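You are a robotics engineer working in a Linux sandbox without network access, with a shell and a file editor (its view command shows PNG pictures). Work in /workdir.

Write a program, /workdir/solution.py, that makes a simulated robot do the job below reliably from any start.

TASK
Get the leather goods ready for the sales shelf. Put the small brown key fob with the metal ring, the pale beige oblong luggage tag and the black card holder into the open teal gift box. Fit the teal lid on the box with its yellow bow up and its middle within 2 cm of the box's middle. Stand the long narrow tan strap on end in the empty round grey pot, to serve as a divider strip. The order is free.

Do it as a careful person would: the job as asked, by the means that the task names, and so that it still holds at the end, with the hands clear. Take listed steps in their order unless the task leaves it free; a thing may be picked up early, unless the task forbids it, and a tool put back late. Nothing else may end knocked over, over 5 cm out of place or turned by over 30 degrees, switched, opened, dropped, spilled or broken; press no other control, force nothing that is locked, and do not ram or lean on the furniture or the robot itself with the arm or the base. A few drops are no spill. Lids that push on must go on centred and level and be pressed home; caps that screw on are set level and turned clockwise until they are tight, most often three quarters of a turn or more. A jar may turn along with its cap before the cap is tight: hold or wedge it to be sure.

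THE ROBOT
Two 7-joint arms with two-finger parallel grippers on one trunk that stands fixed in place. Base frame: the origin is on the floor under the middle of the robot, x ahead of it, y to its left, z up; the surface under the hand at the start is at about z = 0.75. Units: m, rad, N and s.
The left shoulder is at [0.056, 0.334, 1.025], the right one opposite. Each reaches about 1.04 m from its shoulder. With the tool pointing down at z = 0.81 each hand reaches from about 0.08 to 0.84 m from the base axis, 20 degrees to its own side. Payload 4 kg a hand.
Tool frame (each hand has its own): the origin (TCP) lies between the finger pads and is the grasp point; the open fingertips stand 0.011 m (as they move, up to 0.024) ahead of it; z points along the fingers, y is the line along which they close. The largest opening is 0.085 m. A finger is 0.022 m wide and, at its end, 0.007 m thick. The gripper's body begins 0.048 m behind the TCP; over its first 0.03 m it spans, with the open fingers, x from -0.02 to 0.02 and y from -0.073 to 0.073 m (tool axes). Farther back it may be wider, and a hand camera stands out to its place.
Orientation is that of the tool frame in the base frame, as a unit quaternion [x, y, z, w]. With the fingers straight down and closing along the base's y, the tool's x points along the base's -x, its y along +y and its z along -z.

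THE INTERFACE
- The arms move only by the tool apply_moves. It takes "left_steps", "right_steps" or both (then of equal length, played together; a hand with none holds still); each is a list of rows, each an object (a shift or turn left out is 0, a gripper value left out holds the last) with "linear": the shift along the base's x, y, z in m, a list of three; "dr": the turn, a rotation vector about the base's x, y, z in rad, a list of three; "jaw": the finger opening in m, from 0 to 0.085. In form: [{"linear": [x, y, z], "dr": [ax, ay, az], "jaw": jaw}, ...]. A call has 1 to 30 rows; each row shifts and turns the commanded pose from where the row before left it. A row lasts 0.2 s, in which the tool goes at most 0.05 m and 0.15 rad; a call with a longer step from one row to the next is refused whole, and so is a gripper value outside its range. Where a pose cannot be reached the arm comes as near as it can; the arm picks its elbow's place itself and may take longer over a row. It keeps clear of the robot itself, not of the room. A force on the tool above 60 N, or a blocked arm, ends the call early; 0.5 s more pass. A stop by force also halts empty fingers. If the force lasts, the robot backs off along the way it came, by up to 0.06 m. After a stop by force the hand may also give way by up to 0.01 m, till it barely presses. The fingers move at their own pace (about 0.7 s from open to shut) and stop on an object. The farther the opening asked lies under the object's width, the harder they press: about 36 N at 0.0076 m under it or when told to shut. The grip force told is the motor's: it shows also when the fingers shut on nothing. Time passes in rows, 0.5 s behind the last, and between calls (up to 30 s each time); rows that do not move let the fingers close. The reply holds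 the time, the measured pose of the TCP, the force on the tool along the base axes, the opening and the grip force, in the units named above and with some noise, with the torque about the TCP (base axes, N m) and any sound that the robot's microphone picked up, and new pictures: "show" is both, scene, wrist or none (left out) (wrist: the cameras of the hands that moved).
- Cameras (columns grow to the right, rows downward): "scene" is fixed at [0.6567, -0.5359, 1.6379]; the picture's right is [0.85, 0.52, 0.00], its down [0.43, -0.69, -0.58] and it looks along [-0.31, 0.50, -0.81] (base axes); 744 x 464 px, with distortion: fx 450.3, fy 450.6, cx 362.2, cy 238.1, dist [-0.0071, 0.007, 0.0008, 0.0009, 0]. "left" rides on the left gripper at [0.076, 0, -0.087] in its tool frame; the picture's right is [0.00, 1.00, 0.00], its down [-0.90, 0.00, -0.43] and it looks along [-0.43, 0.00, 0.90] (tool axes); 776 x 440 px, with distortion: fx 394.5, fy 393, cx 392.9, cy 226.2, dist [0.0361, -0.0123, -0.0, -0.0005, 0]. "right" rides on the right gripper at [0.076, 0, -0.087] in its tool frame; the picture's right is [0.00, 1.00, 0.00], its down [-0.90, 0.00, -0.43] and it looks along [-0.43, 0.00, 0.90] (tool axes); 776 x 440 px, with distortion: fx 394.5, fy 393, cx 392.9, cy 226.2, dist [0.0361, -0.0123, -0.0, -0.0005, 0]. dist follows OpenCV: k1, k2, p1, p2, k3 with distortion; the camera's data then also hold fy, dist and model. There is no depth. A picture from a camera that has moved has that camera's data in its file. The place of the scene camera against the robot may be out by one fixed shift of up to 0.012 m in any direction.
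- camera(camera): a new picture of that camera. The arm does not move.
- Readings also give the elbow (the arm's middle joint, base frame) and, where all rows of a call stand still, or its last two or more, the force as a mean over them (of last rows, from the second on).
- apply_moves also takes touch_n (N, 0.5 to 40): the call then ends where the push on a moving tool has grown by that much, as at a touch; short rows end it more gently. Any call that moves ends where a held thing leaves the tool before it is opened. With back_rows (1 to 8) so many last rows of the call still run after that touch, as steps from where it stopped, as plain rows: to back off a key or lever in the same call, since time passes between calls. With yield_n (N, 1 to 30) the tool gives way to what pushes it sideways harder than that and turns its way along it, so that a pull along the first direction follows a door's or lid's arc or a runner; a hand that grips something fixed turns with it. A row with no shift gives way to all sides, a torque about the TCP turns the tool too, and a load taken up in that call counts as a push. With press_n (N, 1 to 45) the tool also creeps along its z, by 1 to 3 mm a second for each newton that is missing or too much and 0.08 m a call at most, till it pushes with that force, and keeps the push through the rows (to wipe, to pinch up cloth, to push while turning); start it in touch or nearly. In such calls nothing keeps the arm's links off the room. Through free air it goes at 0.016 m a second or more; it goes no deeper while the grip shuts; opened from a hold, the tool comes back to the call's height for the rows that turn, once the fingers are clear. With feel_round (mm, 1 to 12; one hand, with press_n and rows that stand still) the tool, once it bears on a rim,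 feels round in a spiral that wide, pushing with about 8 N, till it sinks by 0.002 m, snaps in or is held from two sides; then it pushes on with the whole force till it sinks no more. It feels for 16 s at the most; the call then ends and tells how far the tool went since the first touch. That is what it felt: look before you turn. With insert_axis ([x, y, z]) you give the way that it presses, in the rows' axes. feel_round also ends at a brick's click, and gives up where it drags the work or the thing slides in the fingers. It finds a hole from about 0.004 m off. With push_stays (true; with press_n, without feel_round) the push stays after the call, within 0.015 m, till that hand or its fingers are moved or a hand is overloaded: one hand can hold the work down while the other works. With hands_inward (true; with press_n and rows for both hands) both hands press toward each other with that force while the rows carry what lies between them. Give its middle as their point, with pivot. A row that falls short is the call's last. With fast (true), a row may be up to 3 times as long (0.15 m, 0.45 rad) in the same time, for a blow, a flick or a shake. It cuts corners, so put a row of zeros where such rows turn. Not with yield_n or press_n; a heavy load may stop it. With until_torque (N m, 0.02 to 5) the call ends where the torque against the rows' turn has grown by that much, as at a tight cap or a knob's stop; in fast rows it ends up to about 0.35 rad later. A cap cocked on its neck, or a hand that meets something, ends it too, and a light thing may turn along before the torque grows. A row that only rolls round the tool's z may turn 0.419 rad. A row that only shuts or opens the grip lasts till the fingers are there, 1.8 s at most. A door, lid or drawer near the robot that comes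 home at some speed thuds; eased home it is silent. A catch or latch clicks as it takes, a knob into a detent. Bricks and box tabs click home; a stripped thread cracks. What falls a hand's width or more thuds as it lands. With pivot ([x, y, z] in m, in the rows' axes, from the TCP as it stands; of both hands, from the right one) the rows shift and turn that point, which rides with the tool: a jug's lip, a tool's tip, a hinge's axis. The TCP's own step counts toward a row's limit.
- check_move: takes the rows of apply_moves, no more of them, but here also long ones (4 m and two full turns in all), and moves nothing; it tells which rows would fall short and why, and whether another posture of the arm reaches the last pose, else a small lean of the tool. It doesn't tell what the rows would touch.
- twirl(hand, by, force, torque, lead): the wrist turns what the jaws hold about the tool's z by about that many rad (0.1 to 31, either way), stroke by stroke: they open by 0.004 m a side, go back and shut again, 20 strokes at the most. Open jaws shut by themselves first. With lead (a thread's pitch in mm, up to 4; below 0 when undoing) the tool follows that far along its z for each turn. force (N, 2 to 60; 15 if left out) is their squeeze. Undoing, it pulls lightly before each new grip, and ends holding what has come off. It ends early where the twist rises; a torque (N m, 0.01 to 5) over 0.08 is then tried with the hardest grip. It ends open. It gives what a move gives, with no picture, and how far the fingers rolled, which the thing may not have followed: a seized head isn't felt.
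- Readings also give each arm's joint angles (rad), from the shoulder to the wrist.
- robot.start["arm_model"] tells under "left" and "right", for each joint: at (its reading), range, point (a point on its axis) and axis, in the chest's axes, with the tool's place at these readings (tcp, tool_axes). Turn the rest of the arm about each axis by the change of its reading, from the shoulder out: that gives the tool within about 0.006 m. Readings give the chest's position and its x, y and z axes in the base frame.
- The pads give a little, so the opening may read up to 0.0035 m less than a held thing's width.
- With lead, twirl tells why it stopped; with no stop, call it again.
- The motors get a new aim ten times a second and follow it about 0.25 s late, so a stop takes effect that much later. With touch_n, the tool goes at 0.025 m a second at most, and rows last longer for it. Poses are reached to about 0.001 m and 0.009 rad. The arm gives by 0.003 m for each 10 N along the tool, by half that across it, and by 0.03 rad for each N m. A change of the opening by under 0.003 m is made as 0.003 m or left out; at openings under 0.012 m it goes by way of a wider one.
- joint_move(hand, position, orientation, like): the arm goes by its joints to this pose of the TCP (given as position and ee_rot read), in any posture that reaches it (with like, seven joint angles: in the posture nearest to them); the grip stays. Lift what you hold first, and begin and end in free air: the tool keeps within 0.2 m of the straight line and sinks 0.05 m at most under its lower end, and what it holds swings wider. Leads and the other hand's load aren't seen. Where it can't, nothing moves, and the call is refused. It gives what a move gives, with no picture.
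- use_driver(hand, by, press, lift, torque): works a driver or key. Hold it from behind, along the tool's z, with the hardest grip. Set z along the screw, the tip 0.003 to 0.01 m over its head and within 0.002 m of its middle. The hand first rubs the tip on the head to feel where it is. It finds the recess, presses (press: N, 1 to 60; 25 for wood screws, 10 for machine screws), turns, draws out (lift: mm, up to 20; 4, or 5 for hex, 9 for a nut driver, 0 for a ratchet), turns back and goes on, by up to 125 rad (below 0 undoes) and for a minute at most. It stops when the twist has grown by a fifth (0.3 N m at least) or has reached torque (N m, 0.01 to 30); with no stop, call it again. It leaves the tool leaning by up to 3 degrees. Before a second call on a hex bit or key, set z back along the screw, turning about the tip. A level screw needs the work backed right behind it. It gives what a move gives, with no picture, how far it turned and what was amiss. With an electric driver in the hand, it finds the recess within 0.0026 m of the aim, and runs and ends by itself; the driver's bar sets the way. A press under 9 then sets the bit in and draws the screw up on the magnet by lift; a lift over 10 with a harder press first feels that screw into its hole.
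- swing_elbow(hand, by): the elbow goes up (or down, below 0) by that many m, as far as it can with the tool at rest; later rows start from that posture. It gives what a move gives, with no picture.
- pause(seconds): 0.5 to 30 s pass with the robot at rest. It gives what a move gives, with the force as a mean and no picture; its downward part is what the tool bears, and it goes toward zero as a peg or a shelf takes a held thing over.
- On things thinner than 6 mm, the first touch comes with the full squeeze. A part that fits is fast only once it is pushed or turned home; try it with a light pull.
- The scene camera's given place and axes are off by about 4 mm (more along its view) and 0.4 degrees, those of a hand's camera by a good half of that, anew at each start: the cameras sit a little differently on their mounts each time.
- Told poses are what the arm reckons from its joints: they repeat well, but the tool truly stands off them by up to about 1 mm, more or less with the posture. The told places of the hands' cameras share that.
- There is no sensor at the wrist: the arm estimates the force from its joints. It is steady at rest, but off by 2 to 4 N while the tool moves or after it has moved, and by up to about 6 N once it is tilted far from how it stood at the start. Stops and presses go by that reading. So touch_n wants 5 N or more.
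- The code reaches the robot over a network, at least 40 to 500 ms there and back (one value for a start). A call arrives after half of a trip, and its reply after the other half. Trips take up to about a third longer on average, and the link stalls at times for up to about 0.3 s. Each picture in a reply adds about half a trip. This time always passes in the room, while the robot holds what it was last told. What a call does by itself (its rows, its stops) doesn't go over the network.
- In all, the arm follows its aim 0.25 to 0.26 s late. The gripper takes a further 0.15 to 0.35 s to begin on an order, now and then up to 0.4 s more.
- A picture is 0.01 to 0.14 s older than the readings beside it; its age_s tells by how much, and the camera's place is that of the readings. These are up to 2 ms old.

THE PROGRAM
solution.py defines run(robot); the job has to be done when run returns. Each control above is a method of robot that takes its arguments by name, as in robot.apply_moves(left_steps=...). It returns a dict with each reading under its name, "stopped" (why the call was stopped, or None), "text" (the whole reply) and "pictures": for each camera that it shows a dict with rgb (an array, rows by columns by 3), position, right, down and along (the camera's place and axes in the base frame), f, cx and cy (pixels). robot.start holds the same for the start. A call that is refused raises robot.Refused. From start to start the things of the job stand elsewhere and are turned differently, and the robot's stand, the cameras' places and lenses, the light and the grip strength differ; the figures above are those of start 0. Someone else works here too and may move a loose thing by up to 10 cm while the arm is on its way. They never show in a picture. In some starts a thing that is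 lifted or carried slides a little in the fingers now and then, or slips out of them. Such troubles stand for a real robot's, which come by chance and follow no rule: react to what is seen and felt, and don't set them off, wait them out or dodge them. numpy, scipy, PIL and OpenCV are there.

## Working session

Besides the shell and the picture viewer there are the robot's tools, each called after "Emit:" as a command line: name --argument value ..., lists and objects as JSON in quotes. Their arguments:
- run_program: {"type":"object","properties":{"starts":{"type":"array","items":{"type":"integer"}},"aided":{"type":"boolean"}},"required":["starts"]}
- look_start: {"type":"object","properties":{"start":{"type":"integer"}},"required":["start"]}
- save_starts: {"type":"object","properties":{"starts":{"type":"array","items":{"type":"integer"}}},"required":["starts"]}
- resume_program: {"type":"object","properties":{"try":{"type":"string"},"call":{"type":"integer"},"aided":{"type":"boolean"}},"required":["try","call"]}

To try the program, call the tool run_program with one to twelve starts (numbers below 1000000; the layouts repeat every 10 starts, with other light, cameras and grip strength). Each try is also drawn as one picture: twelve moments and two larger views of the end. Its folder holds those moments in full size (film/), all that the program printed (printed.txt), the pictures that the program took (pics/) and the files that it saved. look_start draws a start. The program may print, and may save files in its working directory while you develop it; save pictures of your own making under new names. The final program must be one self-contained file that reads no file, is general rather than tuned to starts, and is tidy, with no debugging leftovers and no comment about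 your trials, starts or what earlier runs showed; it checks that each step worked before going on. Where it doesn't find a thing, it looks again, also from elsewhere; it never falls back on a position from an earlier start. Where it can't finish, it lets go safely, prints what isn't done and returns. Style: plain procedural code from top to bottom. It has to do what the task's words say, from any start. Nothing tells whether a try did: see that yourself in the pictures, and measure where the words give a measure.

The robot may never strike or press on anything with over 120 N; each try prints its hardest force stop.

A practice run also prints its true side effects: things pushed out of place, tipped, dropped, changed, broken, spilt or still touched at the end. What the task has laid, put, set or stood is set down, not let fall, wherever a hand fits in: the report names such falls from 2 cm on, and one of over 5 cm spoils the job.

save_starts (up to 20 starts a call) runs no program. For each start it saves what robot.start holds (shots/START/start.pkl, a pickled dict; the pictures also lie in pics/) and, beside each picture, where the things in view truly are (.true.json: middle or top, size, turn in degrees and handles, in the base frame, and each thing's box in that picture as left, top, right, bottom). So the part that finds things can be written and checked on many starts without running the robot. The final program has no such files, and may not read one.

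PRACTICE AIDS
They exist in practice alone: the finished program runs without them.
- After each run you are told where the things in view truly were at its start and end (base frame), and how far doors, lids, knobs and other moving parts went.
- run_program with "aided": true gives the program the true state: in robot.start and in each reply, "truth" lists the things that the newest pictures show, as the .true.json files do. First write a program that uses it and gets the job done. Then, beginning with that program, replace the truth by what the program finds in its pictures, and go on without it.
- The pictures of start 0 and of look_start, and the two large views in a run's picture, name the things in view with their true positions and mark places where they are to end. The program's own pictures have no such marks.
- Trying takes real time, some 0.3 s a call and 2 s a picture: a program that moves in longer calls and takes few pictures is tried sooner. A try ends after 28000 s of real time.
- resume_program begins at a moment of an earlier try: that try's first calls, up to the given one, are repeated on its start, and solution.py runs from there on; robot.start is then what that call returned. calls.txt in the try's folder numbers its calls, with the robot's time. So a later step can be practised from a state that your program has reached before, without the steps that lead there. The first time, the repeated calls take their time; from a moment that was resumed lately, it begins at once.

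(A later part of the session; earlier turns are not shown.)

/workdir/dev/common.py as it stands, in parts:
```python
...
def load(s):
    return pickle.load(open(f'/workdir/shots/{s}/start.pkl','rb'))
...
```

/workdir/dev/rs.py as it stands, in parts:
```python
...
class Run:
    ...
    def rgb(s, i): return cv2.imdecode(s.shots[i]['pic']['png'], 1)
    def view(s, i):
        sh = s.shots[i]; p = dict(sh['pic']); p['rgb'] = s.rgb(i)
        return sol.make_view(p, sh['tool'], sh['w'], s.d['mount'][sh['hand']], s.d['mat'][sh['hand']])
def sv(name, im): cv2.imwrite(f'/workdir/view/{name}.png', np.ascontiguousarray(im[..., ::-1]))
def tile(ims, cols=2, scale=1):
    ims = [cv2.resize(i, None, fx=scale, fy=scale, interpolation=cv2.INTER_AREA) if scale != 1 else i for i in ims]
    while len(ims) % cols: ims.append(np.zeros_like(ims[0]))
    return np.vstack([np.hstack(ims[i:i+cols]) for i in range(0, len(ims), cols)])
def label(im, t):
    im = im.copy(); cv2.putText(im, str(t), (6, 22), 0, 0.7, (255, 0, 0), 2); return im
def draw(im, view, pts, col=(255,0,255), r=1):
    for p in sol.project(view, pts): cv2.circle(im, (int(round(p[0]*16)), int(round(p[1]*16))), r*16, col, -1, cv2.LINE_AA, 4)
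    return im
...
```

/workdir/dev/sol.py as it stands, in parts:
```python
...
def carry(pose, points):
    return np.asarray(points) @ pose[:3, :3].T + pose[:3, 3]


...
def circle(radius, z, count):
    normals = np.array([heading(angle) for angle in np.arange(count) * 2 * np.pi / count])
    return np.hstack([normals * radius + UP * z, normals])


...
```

```bash
cd /workdir; sed -n 860,1070p dev/sol.py; cat dev/wrap.py; cat dev/ev.py
```

```text
    """From the stance, measure how the load lies in the fingers and where the target stands; if the target has gone,
    let the other hand find it. A load that has shifted is put back. True if all is as expected."""
    load = job['loads'][hand]
    travel(job, hand, stance)
    view = look(job, hand)
    held = in_fingers(view, load['name'], load['held']) if holds(job, hand, load['name']) else None
    if held is None:
        put_back(job, hand)
        return False
    load['held'], before = held, job['where'][target]
    view = hide(view, carry(view['tool'] @ held, THINGS[load['name']]['body']), 3)
    pose, quality, visible = fit_thing(view, target, before)
    if quality > 0.6 and visible > least_visible:
        job['where'][target] = pose
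    elif not notice(job, view, target, 0.4):
        search(job, target, [other for other in SIDE if other != hand])
        return False
    return np.linalg.norm(job['where'][target][:3, 3] - before[:3, 3]) < 0.01


def home_in(job, hand, stance, step=0.04, touch=None):
    """Go to the stance and make up for what the arm is then off by. True if the hand got there."""
    if not move(job, hand, stance, step=step, touch=touch):
        return False
    settle(job, hand)
    return move(job, hand, stance)


def lay_in_box(job, hand):
    """Set the hand's load down on what is in the box."""
    name = job['loads'][hand]['name']
    for most in (0.012, 0.012, 0.012, 0.025, 0.035):
        if hand not in job['loads'] or 'box' not in job['where']:
            return
        if look_past_load(job, hand, 'box', at_height(box_entry(job, hand), CLEAR), 0.25):
            stance = shifted(box_entry(job, hand), 0.01 * UP)
            if home_in(job, hand, at_height(stance, RIM + 0.05)) and lower(job, hand, stance, 0.014) < most:
                let_go(job, hand, GRIPS[name]['width'] + 0.007)
            else:
                rise(job, hand)


def lies_in_box(job, name):
    """Whether the piece's colour shows in the box, seen from above."""
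    box = job['where']['box']
    hand = min(SIDE, key=lambda hand: np.linalg.norm(job['aim'][hand][:2] - box[:2, 3]))
    view = look_over(job, hand, 'box', job['aim'][hand][3])
    if view is None:
        search(job, 'box')
        return False
    mouth = project(view, carry(job['where']['box'], patch(0.057, 0.057, RIM - TABLE, 50, 50)))
    mouth = mouth[mask_at(view['clear'], mouth)]
    light = sample(view['tone'], mouth[None])[0, :, 2]
    shown = mask_at(coloured(view, THINGS[name]['colour']), mouth)
    if THINGS[name]['colour'] == 'black':
        return np.mean(shown & (light < np.median(light) - 0.9)) > 0.09
    return shown.mean() > 20 * np.prod(THINGS[name]['half'])


def near_box(job, name):
    return all(thing in job['where'] for thing in (name, 'box')) and np.linalg.norm(
        job['where'][name][:2, 3] - job['where']['box'][:2, 3]) < 0.13


def pack(job, name):
    """One attempt to lay a piece into the box. True if it is in there."""
    hand = take(job, name, 'box')
    if hand:
        lay_in_box(job, hand)
    if hand in job['loads']:
        put_back(job, hand)
    return near_box(job, name) and lies_in_box(job, name)


def lid_stance(job, hand, z, offset=(0, 0)):
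    """The stance that holds the lid level and square over the box, with its lower edge at the height z."""
    box = job['where']['box']
    stances = [stance_of(hand, flat_pose(np.r_[carry(box, [*offset, 0])[:2], z], yaw_of(box) + quarter * np.pi / 2)
                         @ np.linalg.inv(job['loads'][hand]['held'])) for quarter in range(4)]
    return min(stances, key=lambda stance: abs(stance[3] - SIDE[hand] * 0.5))


def fit_lid(job, hand):
    """Lower the held lid over the rim and press it home. Where it catches on the rim, lift it and aim anew."""
    offsets = [(0, 0), (0, 0), (0.001, 0.001), (-0.001, -0.001), (0.001, -0.001), (-0.001, 0.001)]
    for _ in range(9):
        if hand not in job['loads'] or 'box' not in job['where'] or not offsets:
            return
        lookout = lid_stance(job, hand, RIM + 0.09)
        if not look_past_load(job, hand, 'box', shifted(lookout, heading(lookout[3]) * 0.012), 0.15):
            continue
        stance = lid_stance(job, hand, RIM + 0.004, offsets.pop(0))
        seat = stance[2] - 0.004 - LID_DEPTH
        if move(job, hand, shifted(stance, 0.025 * UP)) and home_in(job, hand, stance, 0.005, 6):
            move(job, hand, at_height(stance, seat - 0.006), step=0.002, touch=5)
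        if job['reading']['stopped'] and abs(tool_pose(job, hand)[2, 3] - seat) < 0.005:
            move(job, hand, shifted(job['aim'][hand], -0.004 * UP), step=0.002)
            move(job, hand, shifted(job['aim'][hand], 0.004 * UP), step=0.002)
            let_go(job, hand, GRIPS['lid']['open'])
        else:
            rise(job, hand)


def lid_is_on(job):
    """Whether the lid sits level on the middle of the box, all the way down."""
    box = job['where']['box']
    hand = min(SIDE, key=lambda hand: np.linalg.norm(job['aim'][hand][:2] - box[:2, 3]))
    if look_over(job, hand, 'lid', job['aim'][hand][3]) is None:
        return False
    lid = job['where']['lid']
    return abs(lid[2, 3] - RIM + LID_DEPTH) < 0.005 and lid[2, 2] > np.cos(0.06)


def close_box(job):
    """One attempt to fit the lid. True if it sits on the box."""
    hand = take(job, 'lid', 'box')
    if hand:
        job['lid_moved'] = True
        fit_lid(job, hand)
    if hand in job['loads']:
        put_back(job, hand)
    return near_box(job, 'lid') and lid_is_on(job)


def set_in_pot(job, hand):
    """Turn the held strap upright over the pot and lower it to the pot's bottom."""
    tried, high = [], TABLE + 0.28
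    for _ in range(6):
        if hand not in job['loads'] or 'pot' not in job['where']:
            return
        yaw = SIDE[hand] * 1.6
        lookout = np.r_[job['where']['pot'][:2, 3] + heading(yaw)[:2] * 0.03, high, yaw, 0, 0]
        if not look_past_load(job, hand, 'pot', lookout, 0.5):
            continue
        stance = next((stance for stance in pot_entries(job, hand) if stance[3] not in tried and in_reach(
            job, hand, [at_height(stance, high), stance, shifted(stance, -0.03 * UP)])), None)
        if stance is None:
            return
        if move(job, hand, at_height(stance, high)) and move(job, hand, shifted(stance, 0.1 * UP)):
            move(job, hand, stance, step=0.005, touch=5)
        if tool_pose(job, hand)[2, 3] > stance[2] + 0.008:
            tried.append(stance[3])
        elif pot_is_there(job, hand):
            let_go(job, hand, 0.06)
        rise(job, hand, high)


def pot_is_there(job, hand):
    view, pot = look(job, hand), job['where']['pot']
    wall = project(view, carry(pot, np.vstack([circle(0.026, z, 24)[:, :3] for z in (0.03, 0.055, 0.08)])))
    return mask_at(coloured(view, 'slate'), wall).sum() > 0.4 * mask_at(view['clear'], wall).sum()


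def strap_stands(job, hand):
    """Whether the strap's colour shows in the pot's mouth, seen from above."""
    pot, yaw = job['where']['pot'], job['aim'][hand][3]
    travel(job, hand, np.r_[pot[:2, 3] - heading(yaw)[:2] * 0.03, TABLE + 0.26, yaw, 0, 0], 0.085)
    view = look(job, hand)
    mouth = project(view, carry(pot, patch(0.02, 0.02, THINGS['pot']['height'], 15, 15)))
    leather = mask_at(coloured(view, 'tan') | coloured(view, 'brown'), mouth).mean()
    return leather > 0.05 and mask_at(coloured(view, 'slate'), mouth).mean() > 0.15


def stand_strap(job):
    """One attempt to stand the strap in the pot. True if it stands there."""
    hand = take(job, 'strap', 'pot')
    if hand:
        set_in_pot(job, hand)
    if hand in job['loads']:
        put_back(job, hand)
    return hand is not None and 'pot' in job['where'] and strap_stands(job, hand)


def attempt(job, name, target, step):
    """Repeat a step of the job until it has worked, as long as the things that it needs can be found."""
    for _ in range(8):
        if not all(thing in job['where'] or search(job, thing) for thing in (target, name)):
            return
        if step():
            job['done'].append(name)
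            return


def run(robot):
    job = {'robot': robot, 'reading': robot.start, 'aim': {}, 'mount': {}, 'mat': {}, 'survey': [], 'where': {},
           'loads': {}, 'blocked': [], 'done': [], 'lid_moved': False}
    for hand in SIDE:
        job['aim'][hand] = stance_of(hand, tool_pose(job, hand))
    try:
        survey(job)
        for name in GOODS:
            attempt(job, name, 'box', lambda: pack(job, name))
        attempt(job, 'lid', 'box', lambda: close_box(job))
        attempt(job, 'strap', 'pot', lambda: stand_strap(job))
    except robot.Refused as refusal:
        print('The robot refused a move:', refusal)
    for hand in list(job['loads']):
        put_back(job, hand)
    for hand in SIDE:
        rise(job, hand)
    move_both(job, REST)
    left = [name for name in GOODS + ('lid', 'strap') if name not in job['done']]
    print('Not done: ' + ', '.join(left) if left else 'The goods are in the closed box and the strap stands in the pot.')


# ================= development logging (not part of the final program)
import pickle as _pk, traceback as _tb
np.set_printoptions(precision=4, suppress=True, linewidth=200)
_L = {'log': open('log.txt', 'w'), 'shots': [], 'T': {}, 'depth': 0, 'job': None, 'n': 0}
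_TN = {'key fob': 'leather key fob', 'luggage tag': 'leather luggage tag', 'strap': 'leather strap', 'card holder': 'plain card holder', 'lid': 'box lid', 'box': 'gift box', 'pot': 'brush pot'}
def _say(*a):
    j = _L['job']; print('%5.0f' % (j['reading']['t'] if j else 0), ' ' * _L['depth'], *a, file=_L['log'], flush=True)
def _f(v):
    if isinstance(v, np.ndarray) and v.shape == (4, 4):
        e = Rotation.from_matrix(v[:3, :3]).as_euler('ZYX', degrees=True); return 'P(%.4f %.4f %.4f|%.1f %.1f %.1f)' % (*v[:3, 3], *e)
    if isinstance(v, np.ndarray): return '[' + ' '.join('%.4g' % x for x in np.round(v.ravel()[:8], 4)) + ']'
    if isinstance(v, dict) or callable(v): return ''
    if isinstance(v, (tuple, list)): return '(' + ' '.join(_f(x) for x in v[:4]) + ')'
    if isinstance(v, (float, np.floating)): return '%.4g' % v
    return str(v)
def _why():
    r = _L['job']['reading']; s = r['stopped']
    if s and 'force on the tool changed' in s: return 'touch'
    return 'STOP ' + s[:160] if s else 'SHORT ' + ' '.join(r['text'].split())[:260]
def _wrap(name, pre=False, when=lambda r: True):
    f = globals()[name]
    def g(*a, **k):
        if a and isinstance(a[0], dict) and 'robot' in a[0]: _L['job'] = a[0]
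        if pre: _say('>', name, *[_f(x) for x in a]); _L['depth'] += 1
        try: r = f(*a, **k)
        finally: _L['depth'] -= pre
        if when(r): _say('<' if pre else '=', name, *([] if pre else [_f(x) for x in a]), '->', _f(r), *([_why(), _f(_L['job']['aim'][a[1]])] if name == 'move' else []))
        return r
    globals()[name] = g
_snapshot = snapshot
def snapshot(job, hand):
    aim = job['aim'][hand]; settle(job, hand); r = job['robot'].camera(camera=hand); pic = r['pictures'][hand]
    T = {n: t for n, m in _TN.items() for t in r.get('truth') or [] if t['name'] == m and 'centre' in t}
    p = dict(pic); p['png'] = cv2.imencode('.png', p.pop('rgb'))[1]
    _L['shots'].append({'pic': p, 'hand': hand, 'tool': tool_pose(job, hand), 'w': opening(job, hand), 'T': T, 'where': dict(job['where']), 'load': dict(job['loads'].get(hand, {}))})
    ch = {n: t for n, t in T.items() if n not in _L['T'] or np.abs(np.subtract(t['centre'], _L['T'][n]['centre'])).max() > .0015 or abs(t['yaw'] - _L['T'][n]['yaw']) > 1.5 or t['tilt'] != _L['T'][n]['tilt']}
    _L['T'].update(ch)
    _say('shot', len(_L['shots']) - 1, hand, _f(job['aim'][hand]), 'off', _f(np.round((job['aim'][hand] - aim)[:3] * 1000, 1)), 'w', opening(job, hand), *['TRUE %s %s y%d t%d' % (n, t['centre'], t['yaw'], t['tilt']) for n, t in ch.items()])
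    return pic, tool_pose(job, hand), opening(job, hand)
_fit = fit_thing
def fit_thing(view, name, pose, *a, **k):
    r = _fit(view, name, pose, *a, **k)
    if not _L.get('quiet'): _say('fit', name, _f(r))
    return r
_best = best_sighting
def best_sighting(*a, **k):
    _L['quiet'] = True; r = _best(*a, **k); _L['quiet'] = False
    if r[0] is not None and len(_L['shots']) > 10 or len(_L['shots']) == 10 and r[1] > 2: _say('sight', a[1], _f(r))
    return r
for _n in ('search', 'make_room', 'put_back', 'pack', 'close_box', 'stand_strap'): _wrap(_n, True)
for _n in ('lower', 'in_fingers', 'choose_grasp', 'lid_is_on', 'strap_stands', 'lies_in_box', 'pot_is_there', 'take'): _wrap(_n)
_wrap('move', when=lambda r: not r and _why() != 'touch'); _wrap('in_reach', when=lambda r: not r); _wrap('holds', when=lambda r: not r)
_run = run
def run(robot):
    try: _run(robot)
    except Exception: _say(_tb.format_exc()); raise
    finally:
        j = _L['job']; _pk.dump({'shots': _L['shots'], 'mount': j['mount'], 'mat': j['mat'], 'where': j['where']}, open('shots.pkl', 'wb'))
import sys,re,glob
run=sys.argv[1]
for d in sorted(glob.glob(f'/workdir/runs/{run}_start*'),key=lambda d:int(d.split('start')[-1])):
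    out=[]; cur=''; tk=0
    for l in open(d+'/log.txt'):
        t=l[:5].strip(); b=l[5:].strip()
        if b.startswith('> pack'): cur=b.split()[-1]
        elif b.startswith('> close'): cur='lid'
        elif b.startswith('> stand'): cur='strap'
        elif b.startswith('= take'):
            tk=int(t); out.append(f'{t}:{cur}' + ('+' if 'None' not in b else '?'))
        elif 'left the tool' in b: out.append(f'{t}:LOST[{b.split("[")[-1].split()[2]}]')
        elif 'STOP' in b: out.append(f'{t}:STOP({b.split("hand): ")[-1][:30]})')
        elif 'SHORT' in b: out.append(f'{t}:short')
        elif b.startswith('> put_back'): out.append(f'{t}:back')
        elif b.startswith('> search'): out.append(f'{t}:search-{b.split()[-1]}')
        elif b.startswith('> make_room'): out.append(f'{t}:slide')
        elif b.startswith('= in_fingers') and b.endswith('None'): out.append(f'{t}:shifted')
        elif b.startswith('= pot_is') and 'False' in b: out.append('nopot')
        elif re.match('= (lies|lid_is|strap_st)',b): out.append('OK' if 'True' in b else 'no')
        elif 'Traceback' in b: out.append('CRASH')
    print(d.split('start')[-1],' '.join(out)[:int(sys.argv[2]) if len(sys.argv)>2 else 700])
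```

```bash
cd /workdir; cat dev/rs.py; ls runs | tr '\n' ' '; ls shots | tr '\n' ' '
```

```text
import sys, pickle, importlib, numpy as np, cv2
sys.path.insert(0,'/workdir/dev')
import sol
from sol import *
np.set_printoptions(precision=4, suppress=True, linewidth=200)
class Run:
    def __init__(s, name):
        s.d = pickle.load(open(f'/workdir/runs/{name}/shots.pkl','rb')); s.shots = s.d['shots']
    def rgb(s, i): return cv2.imdecode(s.shots[i]['pic']['png'], 1)
    def view(s, i):
        sh = s.shots[i]; p = dict(sh['pic']); p['rgb'] = s.rgb(i)
        return sol.make_view(p, sh['tool'], sh['w'], s.d['mount'][sh['hand']], s.d['mat'][sh['hand']])
def sv(name, im): cv2.imwrite(f'/workdir/view/{name}.png', np.ascontiguousarray(im[..., ::-1]))
def tile(ims, cols=2, scale=1):
    ims = [cv2.resize(i, None, fx=scale, fy=scale, interpolation=cv2.INTER_AREA) if scale != 1 else i for i in ims]
    while len(ims) % cols: ims.append(np.zeros_like(ims[0]))
    return np.vstack([np.hstack(ims[i:i+cols]) for i in range(0, len(ims), cols)])
def label(im, t):
    im = im.copy(); cv2.putText(im, str(t), (6, 22), 0, 0.7, (255, 0, 0), 2); return im
def draw(im, view, pts, col=(255,0,255), r=1):
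    for p in sol.project(view, pts): cv2.circle(im, (int(round(p[0]*16)), int(round(p[1]*16))), r*16, col, -1, cv2.LINE_AA, 4)
    return im
if __name__ == '__main__':
    r = Run(sys.argv[1]); ids = [int(a) for a in sys.argv[2:]]
    sv('s', tile([label(r.rgb(i), i) for i in ids], 2 if len(ids) < 7 else 3, 1 if len(ids) < 7 else 0.66))
002_start0 003_start0 004_start0 005_start0 005_start5 006_start1 007_start1 007_start2 008_start1 008_start9 009_start20 009_start21 009_start22 009_start23 009_start24 009_start25 009_start26 009_start27 009_start28 009_start29 010_start2 010_start6 011_start2 012_start2 012_start5 013_start0 013_start1 013_start2 013_start3 013_start4 013_start5 013_start6 013_start7 013_start8 013_start9 014_start0 014_start3 014_start4 014_start7 014_start8 0 1 10 11 12 13 14 15 16 17 18 19 2 3 4 5 6 7 8 9 
```

```bash
cd /workdir; python - <<'E'
import json,glob
for s in range(10):
    T={}
    for f in glob.glob(f'shots/{s}/**/*.true.json',recursive=True):
        d=json.load(open(f))
        items=d if isinstance(d,list) else d.get('things',d)
        for t in items:
            T[t['name']]=t
    print(s,' | '.join('%s %s y%s'%(n.split()[-1] if 'key' not in n else 'fob',[round(x,3) for x in t.get('centre',t.get('top',[0,0,0]))[:2]],t.get('yaw')) for n,t in sorted(T.items()) if n in ('leather key fob','leather luggage tag','leather strap','plain card holder','box lid','gift box','brush pot')))
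print(list(T))
E
cat dev/t6.py; ls runs/013_start4; grep -h SHORT runs/013_start*/log.txt | cut -c1-140 | head -40
```

```text
0 lid [0.645, -0.113] y-92.0 | pot [0.492, -0.356] y-87.0 | box [0.482, 0.11] y-161.0 | fob [0.583, 0.253] y-170.0 | tag [0.448, -0.125] y32.0 | strap [0.505, -0.003] y85.0 | holder [0.461, 0.365] y125.0
1 lid [0.548, -0.129] y-10.0 | pot [0.442, -0.331] y-12.0 | box [0.52, 0.077] y3.0 | fob [0.391, 0.277] y133.0 | tag [0.503, -0.256] y-151.0 | strap [0.381, -0.004] y-54.0 | holder [0.352, 0.38] y3.0
2 lid [0.612, -0.141] y179.0 | pot [0.457, -0.386] y-147.0 | box [0.59, 0.1] y90.0 | fob [0.387, 0.355] y179.0 | tag [0.434, -0.137] y-45.0 | strap [0.402, 0.027] y-10.0 | holder [0.523, 0.244] y-88.0
3 lid [0.452, -0.074] y14.0 | pot [0.7, -0.2] y50.0 | box [0.54, 0.15] y90.0 | fob [0.365, 0.418] y142.0 | tag [0.372, -0.369] y-63.0 | strap [0.348, -0.026] y158.0 | holder [0.413, 0.268] y84.0
4 lid [0.507, -0.305] y4.0 | pot [0.377, -0.283] y0.0 | box [0.402, -0.028] y12.0 | fob [0.429, 0.302] y-93.0 | tag [0.522, -0.145] y-140.0 | strap [0.31, -0.159] y75.0 | holder [0.351, 0.177] y-163.0
5 lid [0.433, -0.219] y-154.0 | pot [0.537, -0.367] y-84.0 | box [0.54, 0.1] y90.0 | fob [0.528, 0.438] y-65.0 | tag [0.452, -0.377] y-155.0 | strap [0.408, 0.155] y20.0 | holder [0.431, 0.335] y-86.0
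6 lid [0.53, -0.124] y-174.0 | pot [0.73, -0.232] y-107.0 | box [0.54, 0.1] y90.0 | fob [0.459, 0.438] y176.0 | tag [0.424, -0.359] y-116.0 | strap [0.368, -0.12] y-81.0 | holder [0.369, 0.162] y52.0
7 lid [0.685, -0.242] y175.0 | pot [0.433, -0.318] y-129.0 | box [0.59, 0.1] y90.0 | fob [0.581, 0.233] y-30.0 | tag [0.576, -0.4] y101.0 | strap [0.435, -0.058] y-10.0 | holder [0.417, 0.386] y37.0
8 lid [0.518, -0.011] y-32.0 | pot [0.596, -0.218] y146.0 | box [0.328, 0.048] y16.0 | fob [0.443, 0.379] y62.0 | tag [0.483, -0.307] y66.0 | strap [0.322, -0.155] y80.0 | holder [0.329, 0.264] y149.0
9 lid [0.558, -0.055] y-4.0 | pot [0.597, -0.3] y61.0 | box [0.59, 0.15] y90.0 | fob [0.393, 0.31] y-132.0 | tag [0.392, -0.376] y38.0 | strap [0.44, 0.071] y98.0 | holder [0.41, 0.185] y-54.0
['leather key fob', 'gift box', 'leather luggage tag', 'plain card holder', 'box lid', 'leather strap', 'brush pot', 'rivet press ram', 'rivet press lever', 'brown whisker', 'brown nose', 'brown cat holder', 'crooked brown whisker']
from rs import *
ims=[]
for s in (0,3,4,6,8,9):
    r=Run(f'013_start{s}'); g=level_grid(.002,area=(.18,.96,-.72,.66)); acc=np.zeros(g.shape); n=np.zeros(g.shape[:2]); bare=np.zeros(g.shape[:2],bool)
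    for i in range(6):
        v=r.view(i); px=project(v,g); m=mask_at(v['clear'],px); w=m/(1e-4+np.sum((g-v['eye'])[...,:2]**2,-1))**3
        acc+=sample(r.rgb(i),px)*w[...,None]; n+=w; bare|=mask_at(bare_table(v),px)
    im=(acc/np.maximum(n,1e-9)[...,None]).astype(np.uint8); im[~bare]=im[~bare]*.7+np.array([76,0,0])
    ims.append(label(np.ascontiguousarray(im.transpose(1,0,2)[::-1,::-1]),s))
sv('s',tile(ims,2))
calls.txt
film
film.png
log.txt
pics
printed.txt
shots.pkl
solution.py
  604    = move  right [0.7167 -0.3168 0.7722 -2.458 -0.1 -0] -> False SHORT t: 603.5 left_position: [0.3596, 0.3604, 1.1202] left_ee_rot: [
  610    = move  right [0.7196 -0.3167 0.96 -2.462 -0.0848 0.0003] -> False SHORT t: 609.6 left_position: [0.3601, 0.3602, 1.1201] left_ee_r
  259   = move  right [0.6009 0.1038 0.99 0.1538 -0.0017 0.0041] None -> False SHORT t: 258.7 left_position: [0.3599, 0.3604, 1.1206] left_e
  214   = move  left [0.4527 -0.0738 0.99 0 0 0] 0.085 -> False SHORT t: 213.5 left_position: [0.501, 0.0468, 0.99] left_ee_rot: [-0.212, 0.
  370   = move  right [0.8196 -0.1012 0.99 0 0 0] 0.085 -> False SHORT t: 369.7 left_position: [0.3604, 0.3601, 1.1206] left_ee_rot: [-0.002
  379   = move  right [0.8337 -0.0839 0.99 0 0 0] 0.085 -> False SHORT t: 378.8 left_position: [0.3604, 0.3601, 1.1206] left_ee_rot: [-0.002
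  388   = move  right [0.8335 -0.0836 0.99 0 0 0] 0.085 -> False SHORT t: 388.1 left_position: [0.3604, 0.3601, 1.1206] left_ee_rot: [-0.002
  397   = move  right [0.8339 -0.0838 0.99 0 0 0] 0.085 -> False SHORT t: 397.2 left_position: [0.3604, 0.3601, 1.1206] left_ee_rot: [-0.002
  406   = move  right [0.8338 -0.0836 0.99 0 0 0] 0.085 -> False SHORT t: 406.5 left_position: [0.3604, 0.3601, 1.1206] left_ee_rot: [-0.002
  416   = move  right [0.8334 -0.084 0.99 0 0 0] 0.085 -> False SHORT t: 415.9 left_position: [0.3604, 0.3601, 1.1206] left_ee_rot: [-0.002,
  207   = move  right [0.4097 -0.0286 0.9306 -1.25 0.0148 0.0501] -> False SHORT t: 207.4 left_position: [0.3596, 0.3603, 1.1196] left_ee_ro
  211   = move  right [0.4082 -0.0285 0.9307 -1.251 0.0108 0.0341] -> False SHORT t: 211.2 left_position: [0.3596, 0.3603, 1.1196] left_ee_r
  243   = move  right [0.4095 -0.0265 0.9366 -1.256 0.0084 0.0449] -> False SHORT t: 242.7 left_position: [0.3599, 0.3593, 1.1195] left_ee_r
  246   = move  right [0.407 -0.0287 0.937 -1.256 0.0034 0.0357] -> False SHORT t: 245.7 left_position: [0.3598, 0.3593, 1.1195] left_ee_rot
  316   = move  right [0.2614 -0.1449 0.7671 -0.2671 -0.1 -0] -> False SHORT t: 316.1 left_position: [0.3599, 0.3594, 1.1209] left_ee_rot: [
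  326   = move  right [0.2578 -0.1438 0.7862 -0.2682 -0.26 -0] -> False SHORT t: 326.0 left_position: [0.3599, 0.3594, 1.1209] left_ee_rot: 
  346    = move  right [0.3045 -0.1585 0.7714 -3.2 0.3 0] -> False SHORT t: 345.9 left_position: [0.3599, 0.3594, 1.1209] left_ee_rot: [-0.0
  417    = move  right [0.3175 -0.1457 0.7714 0 -0.3 0] -> False SHORT t: 416.6 left_position: [0.3599, 0.3594, 1.1209] left_ee_rot: [-0.001
  433    = move  right [0.3174 -0.1455 0.7714 0 -0.3 0] -> False SHORT t: 432.8 left_position: [0.3599, 0.3594, 1.1209] left_ee_rot: [-0.001
  447    = move  right [0.3174 -0.1455 0.7914 0 -0.3 0] -> False SHORT t: 447.0 left_position: [0.3599, 0.3594, 1.1208] left_ee_rot: [-0.001
  247   = move  right [0.7294 -0.2603 1.03 -1.6 0 0] None -> False SHORT t: 246.9 left_position: [0.3603, 0.3601, 1.1203] left_ee_rot: [-0.0
  268   = move  right [0.7311 -0.23 1.03 -2.36 1.139 0] -> False SHORT t: 267.9 left_position: [0.3603, 0.3601, 1.1203] left_ee_rot: [-0.002
  286   = move  right [0.7302 -0.2023 1.01 -1.6 0 0] 0.085 -> False SHORT t: 286.5 left_position: [0.3603, 0.3601, 1.1203] left_ee_rot: [-0.
  239   = move  right [0.6011 0.103 0.9896 0.1553 -0.0041 -0.0019] None -> False SHORT t: 239.3 left_position: [0.3594, 0.3601, 1.1202] left
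  578    = move  right [0.38 -0.33 1.15 -0 0 0] 0.085 -> False SHORT t: 577.9 left_position: [0.3597, 0.3605, 1.119] left_ee_rot: [-0.003, 1
  580    = move  right [0.36 -0.36 1.12 -0 0 0] -> False SHORT t: 580.4 left_position: [0.3597, 0.3605, 1.119] left_ee_rot: [-0.003, 1.0, -0
  586    = move  right [0.36 -0.36 1.12 -0 0 0] -> False SHORT t: 586.0 left_position: [0.3799, 0.0507, 1.1483] left_ee_rot: [-0.003, 1.0, -
  590    = move  right [0.36 -0.36 1.12 -0 0 0] -> False SHORT t: 590.4 left_position: [0.5595, 0.0199, 1.0997] left_ee_rot: [-0.003, 1.0, 0
  598    = move  right [0.36 -0.36 1.12 -0 0 0] -> False SHORT t: 598.3 left_position: [0.5212, 0.0198, 1.1001] left_ee_rot: [1.0, 0.003, 0.
  604    = move  right [0.36 -0.36 1.12 -0 0 0] -> False SHORT t: 604.0 left_position: [0.4594, 0.2992, 1.1206] left_ee_rot: [0.71, -0.705, 
  610   = move  right [0.36 -0.36 1.12 -0 0 0] -> False SHORT t: 610.4 left_position: [0.3801, 0.3297, 1.1504] left_ee_rot: [-0.003, 1.0, -0
  616   = move  right [0.36 -0.36 1.12 -0 0 0] -> False SHORT t: 615.8 left_position: [0.3807, 0.0503, 1.1496] left_ee_rot: [-0.003, 1.0, 0.
  621   = move  right [0.36 -0.36 1.12 -0 0 0] -> False SHORT t: 621.0 left_position: [0.5593, 0.0193, 1.1009] left_ee_rot: [-0.003, 1.0, 0.
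  630   = move  right [0.36 -0.36 1.12 -0 0 0] -> False SHORT t: 629.6 left_position: [0.5209, 0.0195, 1.1003] left_ee_rot: [1.0, 0.004, 0.0
  635   = move  right [0.36 -0.36 1.12 -0 0 0] -> False SHORT t: 635.3 left_position: [0.459, 0.2997, 1.119] left_ee_rot: [0.711, -0.703, 0.
  666   = move  right [0.38 -0.33 1.15 -0 0 0] 0.085 -> False SHORT t: 665.8 left_position: [0.3594, 0.3596, 1.1206] left_ee_rot: [-0.005, 1
  136   = move  right [0.5907 0.1498 0.96 -0.788 0 0] None -> False SHORT t: 135.7 left_position: [0.3603, 0.3605, 1.1198] left_ee_rot: [0.0
  151   = move  right [0.5898 0.1506 0.96 -0.7838 0 0] -> False SHORT t: 151.2 left_position: [0.3604, 0.3604, 1.1199] left_ee_rot: [0.0, 1.
  152   = move  right [0.5863 0.1486 0.96 -0.7822 0.0053 -0.0129] -> False SHORT t: 152.0 left_position: [0.3604, 0.3604, 1.1198] left_ee_ro
  153   = move  right [0.585 0.147 0.96 -0.7822 0.0043 -0.0156] -> False SHORT t: 152.8 left_position: [0.3604, 0.3604, 1.1198] left_ee_rot:
```

```bash
cd /workdir; sed -n 1,6p runs/013_start4/calls.txt | cut -c1-400; grep -n -i -m5 "short\|limit\|reach" runs/013_start4/calls.txt | cut -c1-500; python - <<'E'
import pickle
d=pickle.load(open('shots/0/start.pkl','rb'))
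import pprint
pprint.pprint(d['arm_model'],width=200,compact=True)
print([k for k in d])
E
grep -rh "fall short\|falls short\|fell short\|not in reach\|would fall" runs/00*/printed.txt runs/01[01]*/printed.txt | cut -c1-400 | sort | uniq | shuf -n 14 --random-source=/dev/zero
```

```text
1 1.5 s apply_moves
2 2.6 s pause
3 2.7 s camera
4 3.8 s pause
5 3.9 s camera
6 6.1 s apply_moves
{'left': {'at': [-0.73443, 0.44384, -1.5886, 1.41965, 0.45012, 1.71391, 2.35393],
          'axis': [[0.0, 0.0, -1.0], [-0.6701, 0.7423, 0.0], [0.3187, 0.2877, 0.9031], [0.6822, 0.5919, -0.4293], [0.6986, -0.701, 0.1436], [0.7082, 0.706, 0.0014], [0.0017, 0.0003, -1.0]],
          'point': [[0.06, 0.33, -0.1284], [0.0564, 0.334, 0.0], [0.1192, 0.3993, 0.19], [0.1819, 0.456, 0.3827], [0.3231, 0.3061, 0.4154], [0.397, 0.2318, 0.4306], [0.3972, 0.2317, 0.2631]],
          'range': [[-3.05433, 3.05433], [-2.19911, 2.19911], [-3.05433, 3.05433], [0.03491, 2.53073], [-3.05433, 3.05433], [-2.04204, 2.04204], [-3.05433, 3.05433]],
          'slides': [False, False, False, False, False, False, False],
          'tcp': [0.3974, 0.2317, 0.1211],
          'tool_axes': [[-1.0, -0.0007, -0.0017], [-0.0007, 1.0, 0.0003], [0.0017, 0.0003, -1.0]]},
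 'right': {'at': [-0.06091, 0.27559, -0.65345, 1.39714, 0.16616, 1.5242, 2.56092],
           'axis': [[0.0, 0.0, 1.0], [0.0609, 0.9981, 0.0], [-0.2717, 0.0166, -0.9623], [-0.5355, 0.8282, 0.1655], [-0.8346, -0.549, 0.0465], [-0.5495, 0.8355, 0.0003], [0.0001, -0.0002, 1.0]],
           'point': [[0.06, -0.33, -0.1284], [0.0597, -0.3354, 0.0], [0.1164, -0.3452, 0.2024], [0.1702, -0.3434, 0.4059], [0.3407, -0.2237, 0.3973], [0.429, -0.1654, 0.3924],
                     [0.4289, -0.1652, 0.2249]],
           'range': [[-3.05433, 3.05433], [-2.19911, 2.19911], [-3.05433, 3.05433], [0.03491, 2.53073], [-3.05433, 3.05433], [-2.04204, 2.04204], [-3.05433, 3.05433]],
           'slides': [False, False, False, False, False, False, False],
           'tcp': [0.4289, -0.1652, 0.0829],
           'tool_axes': [[-1.0, -0.0012, 0.0001], [-0.0012, 1.0, 0.0002], [-0.0001, 0.0002, -1.0]]}}
['stopped', 'text', 't', 'left_position', 'left_ee_rot', 'left_force', 'left_wrist_torque', 'left_gripper_width', 'left_grasp_force', 'left_joint angles', 'left_elbow', 'right_position', 'right_ee_rot', 'right_force', 'right_wrist_torque', 'right_gripper_width', 'right_grasp_force', 'right_joint angles', 'right_elbow', 'chest position', 'chest axes', 'pictures', 'arm_model']
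-180 right hand would fall short: row 7, 8, 9 (row 7: joint 4 at its end (1 is at the shoulder); short by 0.038 m and 0.157 rad; no cle
-210 right hand would fall short: row 9, 10, 11 (row 9: joint 4 at its end (1 is at the shoulder); short by 0.042 m and 0.209 rad; no c
-30 right hand would fall short: row 8, 9 (row 8: joint 6 at its end (1 is at the shoulder); short by 0.039 m and 0.157 rad; no clear 
0 right hand would fall short: row 8, 9, 10 (row 8: joint 6 at its end (1 is at the shoulder); short by 0.031 m and 0.14 rad; no cle
left hand would fall short: row 1 (row 1: joint 6, 7 at its end (1 is at the shoulder); short by 0.002 m and 0.192 rad; another posture of the arm reaches the last pose)
```

```bash
cd /workdir; python dev/ev.py 013 420; python - <<'E'
import pickle,numpy as np
for s in range(10):
    d=pickle.load(open(f'runs/013_start{s}/shots.pkl','rb')); last={}
    for i,sh in enumerate(d['shots']):
        for n,t in sh['T'].items():
            if n in last and n in('box','pot'):
                j,c=last[n]; dd=np.linalg.norm(np.subtract(t['centre'],c))
                if dd>.01: print(s,n,'shots',j,i,c,t['centre'],'tcp',np.round(d['shots'][j]['tool'][:3,3],3),np.round(sh['tool'][:3,3],3), sh['load'].get('name'))
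            last[n]=i,t['centre']
E
```

```text
0 70:holder+ 73:LOST[0.9595] 75:back OK 108:tag+ 110:LOST[0.96] 112:back no 127:tag? 131:slide 152:tag? 176:LOST[0.8553] 178:back 180:tag? 183:slide 202:tag? 228:tag+ 238:LOST[0.8771] 242:back OK 267:fob? 271:fob? 294:fob+ OK 345:lid+ 349:shifted 349:back 391:lid+ OK 442:strap+ 451:LOST[1.03] 455:back no 467:search-strap 494:strap? 516:strap? 537:strap? 557:strap? 580:strap? 602:back 604:short 610:short 611:strap? 635:
1 45:slide 66:holder? 95:holder+ OK 124:slide 144:tag? 166:tag+ 176:LOST[0.8249] 180:back OK 211:fob+ OK 256:lid+ OK 296:strap+ 298:LOST[0.987] 299:back no 306:strap? 326:strap+ nopot 342:LOST[1.031] 346:back no 357:search-strap 407:strap? 407:search-strap
2 80:holder+ OK 140:tag+ OK 201:fob+ OK 256:lid+ 259:short OK 308:strap+ nopot nopot nopot nopot nopot nopot 424:back no 480:strap+ nopot nopot nopot nopot nopot nopot 592:back no 646:strap+ nopot nopot nopot nopot nopot nopot 756:back no 812:strap+ nopot nopot nopot nopot nopot nopot 923:back no 979:strap+ nopot nopot nopot nopot nopot nopot 1090:back 1091:LOST[1.029] no 1102:search-strap 1107:strap? 1134:strap+ nopot
3 73:holder+ OK 129:tag+ OK 186:fob+ OK 214:short 215:search-lid 223:lid? 255:lid+ OK 312:strap+ nopot 351:LOST[1.03] 353:back no 366:strap? 370:short 371:slide 371:strap? 379:short 380:slide 380:strap? 388:short 389:slide 389:strap? 397:short 399:slide 399:strap? 406:short 408:slide 408:strap? 416:short 417:slide 417:strap?
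4 59:LOST[0.9592] 59:back 61:holder? 81:holder+ 86:LOST[0.9135] 90:back OK 124:tag+ 130:LOST[0.9596] 131:back OK 159:fob+ OK 202:lid+ 207:short 211:short 214:search-(left) 243:short 246:short 248:search-(left) OK 316:short 318:strap? 326:short 327:strap? 330:slide 346:short 348:strap? 375:LOST[0.7958] 375:back 378:strap? 381:slide 401:strap? 405:slide 417:short 418:strap? 421:slide 433:short 435:strap? 437:slide 447:sh
5 59:holder+ OK 85:slide 102:tag? 124:tag+ OK 172:fob+ OK 214:lid+ OK 255:strap+ 257:LOST[0.9988] 258:back no 266:strap? 287:strap+ nopot nopot nopot 338:LOST[1.002] 343:back no 353:search-strap 365:strap? 383:strap? 403:strap+ 406:shifted 406:back no 445:strap? 465:strap+ nopot nopot nopot nopot nopot nopot 553:back no
6 62:holder+ OK 106:tag+ OK 154:fob+ OK 198:lid+ OK 243:strap+ 247:short nopot 268:short 275:LOST[0.9821] 283:back 286:short no 294:search-strap 348:strap? 348:search-strap
7 63:holder+ OK 115:tag+ OK 147:slide 168:fob? 191:fob+ OK 236:lid+ 239:short OK 281:LOST[0.96] 281:back 283:strap? 286:search-strap 290:strap? 315:strap+ nopot 331:LOST[1.03] 332:back no 340:search-strap 345:strap? 367:LOST[0.9373] 368:back 369:strap? 390:strap+ nopot 404:LOST[0.9398] 409:back no 420:search-strap 474:strap? 474:search-strap
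8 68:holder+ OK 120:tag+ 121:LOST[0.9601] 122:back 127:tag? 151:LOST[0.9591] 151:back 152:tag? 176:tag+ 181:LOST[0.8964] 185:back OK 217:fob+ OK 261:lid+ OK 323:strap+ nopot nopot nopot 378:shifted 378:back no 429:strap+ nopot nopot nopot nopot nopot nopot 530:back 541:LOST[0.9206] no 551:search-strap 578:short 580:short 586:short 590:short 598:short 604:short 609:strap? 609:search-strap 610:short 616:short 621:short 6
9 64:holder+ OK 107:tag? 110:tag? 132:tag+ 136:short 151:short 152:short 153:short 154:short 156:short OK 184:fob+ OK 227:lid+ OK 272:strap+ nopot nopot nopot nopot nopot 380:LOST[1.03] 381:back no 389:search-strap 399:strap? 404:short 405:slide 405:strap? 409:short 410:slide 426:strap? 428:short 429:slide 443:strap? 445:short 446:slide 461:strap? 463:short 464:slide 479:strap? 480:short 482:slide 496:strap?
```

```bash
cd /workdir; python - <<'E'
import pickle,numpy as np
for s in range(20):
    d=pickle.load(open(f'shots/{s}/start.pkl','rb')); p=d['pictures']['scene']
    print(s,np.round(p['position'],3),np.round(p['along'],2),round(p['f']),p['rgb'].shape[:2],'chest',d['chest position'],np.round(d['chest axes'][0],3))
E
cat runs/013_start3/printed.txt | tail -5
```

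```text
0 [ 0.657 -0.536  1.638] [-0.31  0.5  -0.81] 450 (464, 744) chest [-0.0, 0.0001, 1.0247] [1. 0. 0.]
1 [ 1.109 -0.088  1.44 ] [-0.79  0.09 -0.6 ] 611 (464, 744) chest [0.0002, 0.0, 1.0248] [1. 0. 0.]
2 [0.818 0.417 1.632] [-0.5  -0.4  -0.77] 544 (464, 744) chest [-0.0001, -0.0002, 1.0248] [1. 0. 0.]
3 [1.21  0.126 1.45 ] [-0.8  -0.08 -0.59] 604 (464, 744) chest [-0.0002, -0.0, 1.0247] [1. 0. 0.]
4 [0.913 0.32  1.569] [-0.6  -0.35 -0.72] 618 (464, 744) chest [0.0001, 0.0001, 1.025] [1. 0. 0.]
5 [ 0.959 -0.278  1.666] [-0.53  0.27 -0.8 ] 563 (464, 744) chest [0.0002, 0.0, 1.0248] [1. 0. 0.]
6 [0.77  0.498 1.68 ] [-0.35 -0.42 -0.84] 532 (464, 744) chest [-0.0, 0.0001, 1.0249] [1. 0. 0.]
7 [1.257 0.142 1.48 ] [-0.8  -0.15 -0.58] 630 (464, 744) chest [0.0001, 0.0001, 1.0248] [1. 0. 0.]
8 [0.834 0.624 1.47 ] [-0.5  -0.58 -0.64] 527 (464, 744) chest [0.0001, -0.0, 1.0247] [1. 0. 0.]
9 [ 1.001 -0.418  1.49 ] [-0.61  0.39 -0.69] 499 (464, 744) chest [-0.0001, -0.0001, 1.0247] [1. 0. 0.]
10 [1.476 0.132 1.687] [-0.8  -0.1  -0.59] 630 (464, 744) chest [0.0, 0.0001, 1.0247] [1. 0. 0.]
11 [ 1.033 -0.24   1.488] [-0.71  0.23 -0.67] 564 (464, 744) chest [0.0, 0.0001, 1.0248] [1. 0. 0.]
12 [ 1.33  -0.074  1.804] [-0.7   0.02 -0.71] 630 (464, 744) chest [-0.0001, -0.0, 1.0248] [1. 0. 0.]
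13 [0.96  0.59  1.464] [-0.59 -0.54 -0.61] 596 (464, 744) chest [-0.0001, 0.0001, 1.0247] [1. 0. 0.]
14 [ 0.8   -0.336  1.67 ] [-0.43  0.3  -0.85] 470 (464, 744) chest [0.0001, -0.0, 1.0248] [1. 0. 0.]
15 [ 1.025 -0.345  1.572] [-0.61  0.33 -0.72] 548 (464, 744) chest [-0.0, 0.0001, 1.0247] [1. 0. 0.]
16 [ 0.82  -0.406  1.684] [-0.36  0.38 -0.85] 448 (464, 744) chest [-0.0, -0.0, 1.0248] [1. 0. 0.]
17 [ 1.275 -0.123  1.455] [-0.8   0.09 -0.59] 603 (464, 744) chest [-0.0, 0.0001, 1.025] [1. 0. 0.]
18 [1.011 0.335 1.524] [-0.7  -0.32 -0.64] 583 (464, 744) chest [0.0, -0.0002, 1.0246] [1. 0. 0.]
19 [ 0.897 -0.555  1.484] [-0.49  0.54 -0.68] 476 (464, 744) chest [0.0001, 0.0002, 1.0248] [1. 0. 0.]
Not done: strap
```

```bash
cd /workdir; grep -n -B3 "pot_is_there" runs/013_start2/log.txt | head -12 | cut -c1-220; grep -n -B2 "pot_is_there" runs/013_start9/log.txt | head -4 | cut -c1-220;  grep -n -B2 "pot_is_there" runs/013_start3/log.txt | head -4 | cut -c1-220
```

```text
97-  314   = in_fingers  strap P(-0.0477 0.0000 0.0390|-0.1 14.9 179.9) -> P(-0.0507 0.0006 0.0398|0.5 14.9 -179.9)
98-  314   fit pot (P(0.4571 -0.3858 0.7500|-9.4 0.0 0.0) 0.8379 1)
99-  326   shot 29 right [0.4583 -0.384 0.8836 -1.84 1.14 0] off [0.3 -1.5 1.1] w 0.0293 TRUE strap [0.462, -0.37, 0.824] y-15 t80
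100:  326   = pot_is_there  right -> False
--
103-  334   = in_fingers  strap P(-0.0507 0.0006 0.0398|0.5 14.9 -179.9) -> P(-0.0515 0.0006 0.0400|0.1 14.9 180.0)
104-  334   fit pot (P(0.4572 -0.3861 0.7500|-6.2 0.0 0.0) 0.869 1)
105-  345   shot 31 right [0.4568 -0.3828 0.8834 -1.84 1.14 0] off [-0.9 -0.3 0.1] w 0.0293 TRUE strap [0.461, -0.369, 0.823] y-15 t80
106:  345   = pot_is_there  right -> False
--
109-  352   = in_fingers  strap P(-0.0515 0.0006 0.0400|0.1 14.9 180.0) -> P(-0.0509 0.0005 0.0398|0.3 14.9 -180.0)
110-  352   fit pot (P(0.4572 -0.3858 0.7500|-10.0 0.0 0.0) 0.8224 1)
119-  276   fit pot (P(0.5964 -0.2996 0.7500|4.8 0.0 -0.0) 0.8463 1)
120-  290   shot 32 right [0.5961 -0.3027 0.8834 -4.18 1.142 0] off [-0.4 0.3 0.5] w 0.0291 TRUE strap [0.605, -0.315, 0.824] y-149 t80
121:  290   = pot_is_there  right -> False
--
109-  317   fit pot (P(0.7003 -0.2008 0.7500|2.6 0.0 -0.0) 0.9333 1)
110-  329   shot 31 right [0.7023 -0.1978 0.8827 -2.36 1.137 0] off [0.5 -0.3 0.9] w 0.0292 TRUE strap [0.713, -0.188, 0.825] y135 t80
111:  329   = pot_is_there  right -> False
```

```bash
cd /workdir/dev; python - <<'E'
from rs import *
ims=[]
for s,i in ((2,29),(9,32),(3,31),(2,28)):
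    r=Run(f'013_start{s}'); im=r.rgb(i).copy(); v=r.view(i); pot=r.shots[i]['where']['pot']
    draw(im,v,carry(pot,circle(.032,.085,40)[:,:3]))
    ims.append(label(im,f'{s}/{i}'))
sv('s',tile(ims,2))
E
```

```text
(no output)
```

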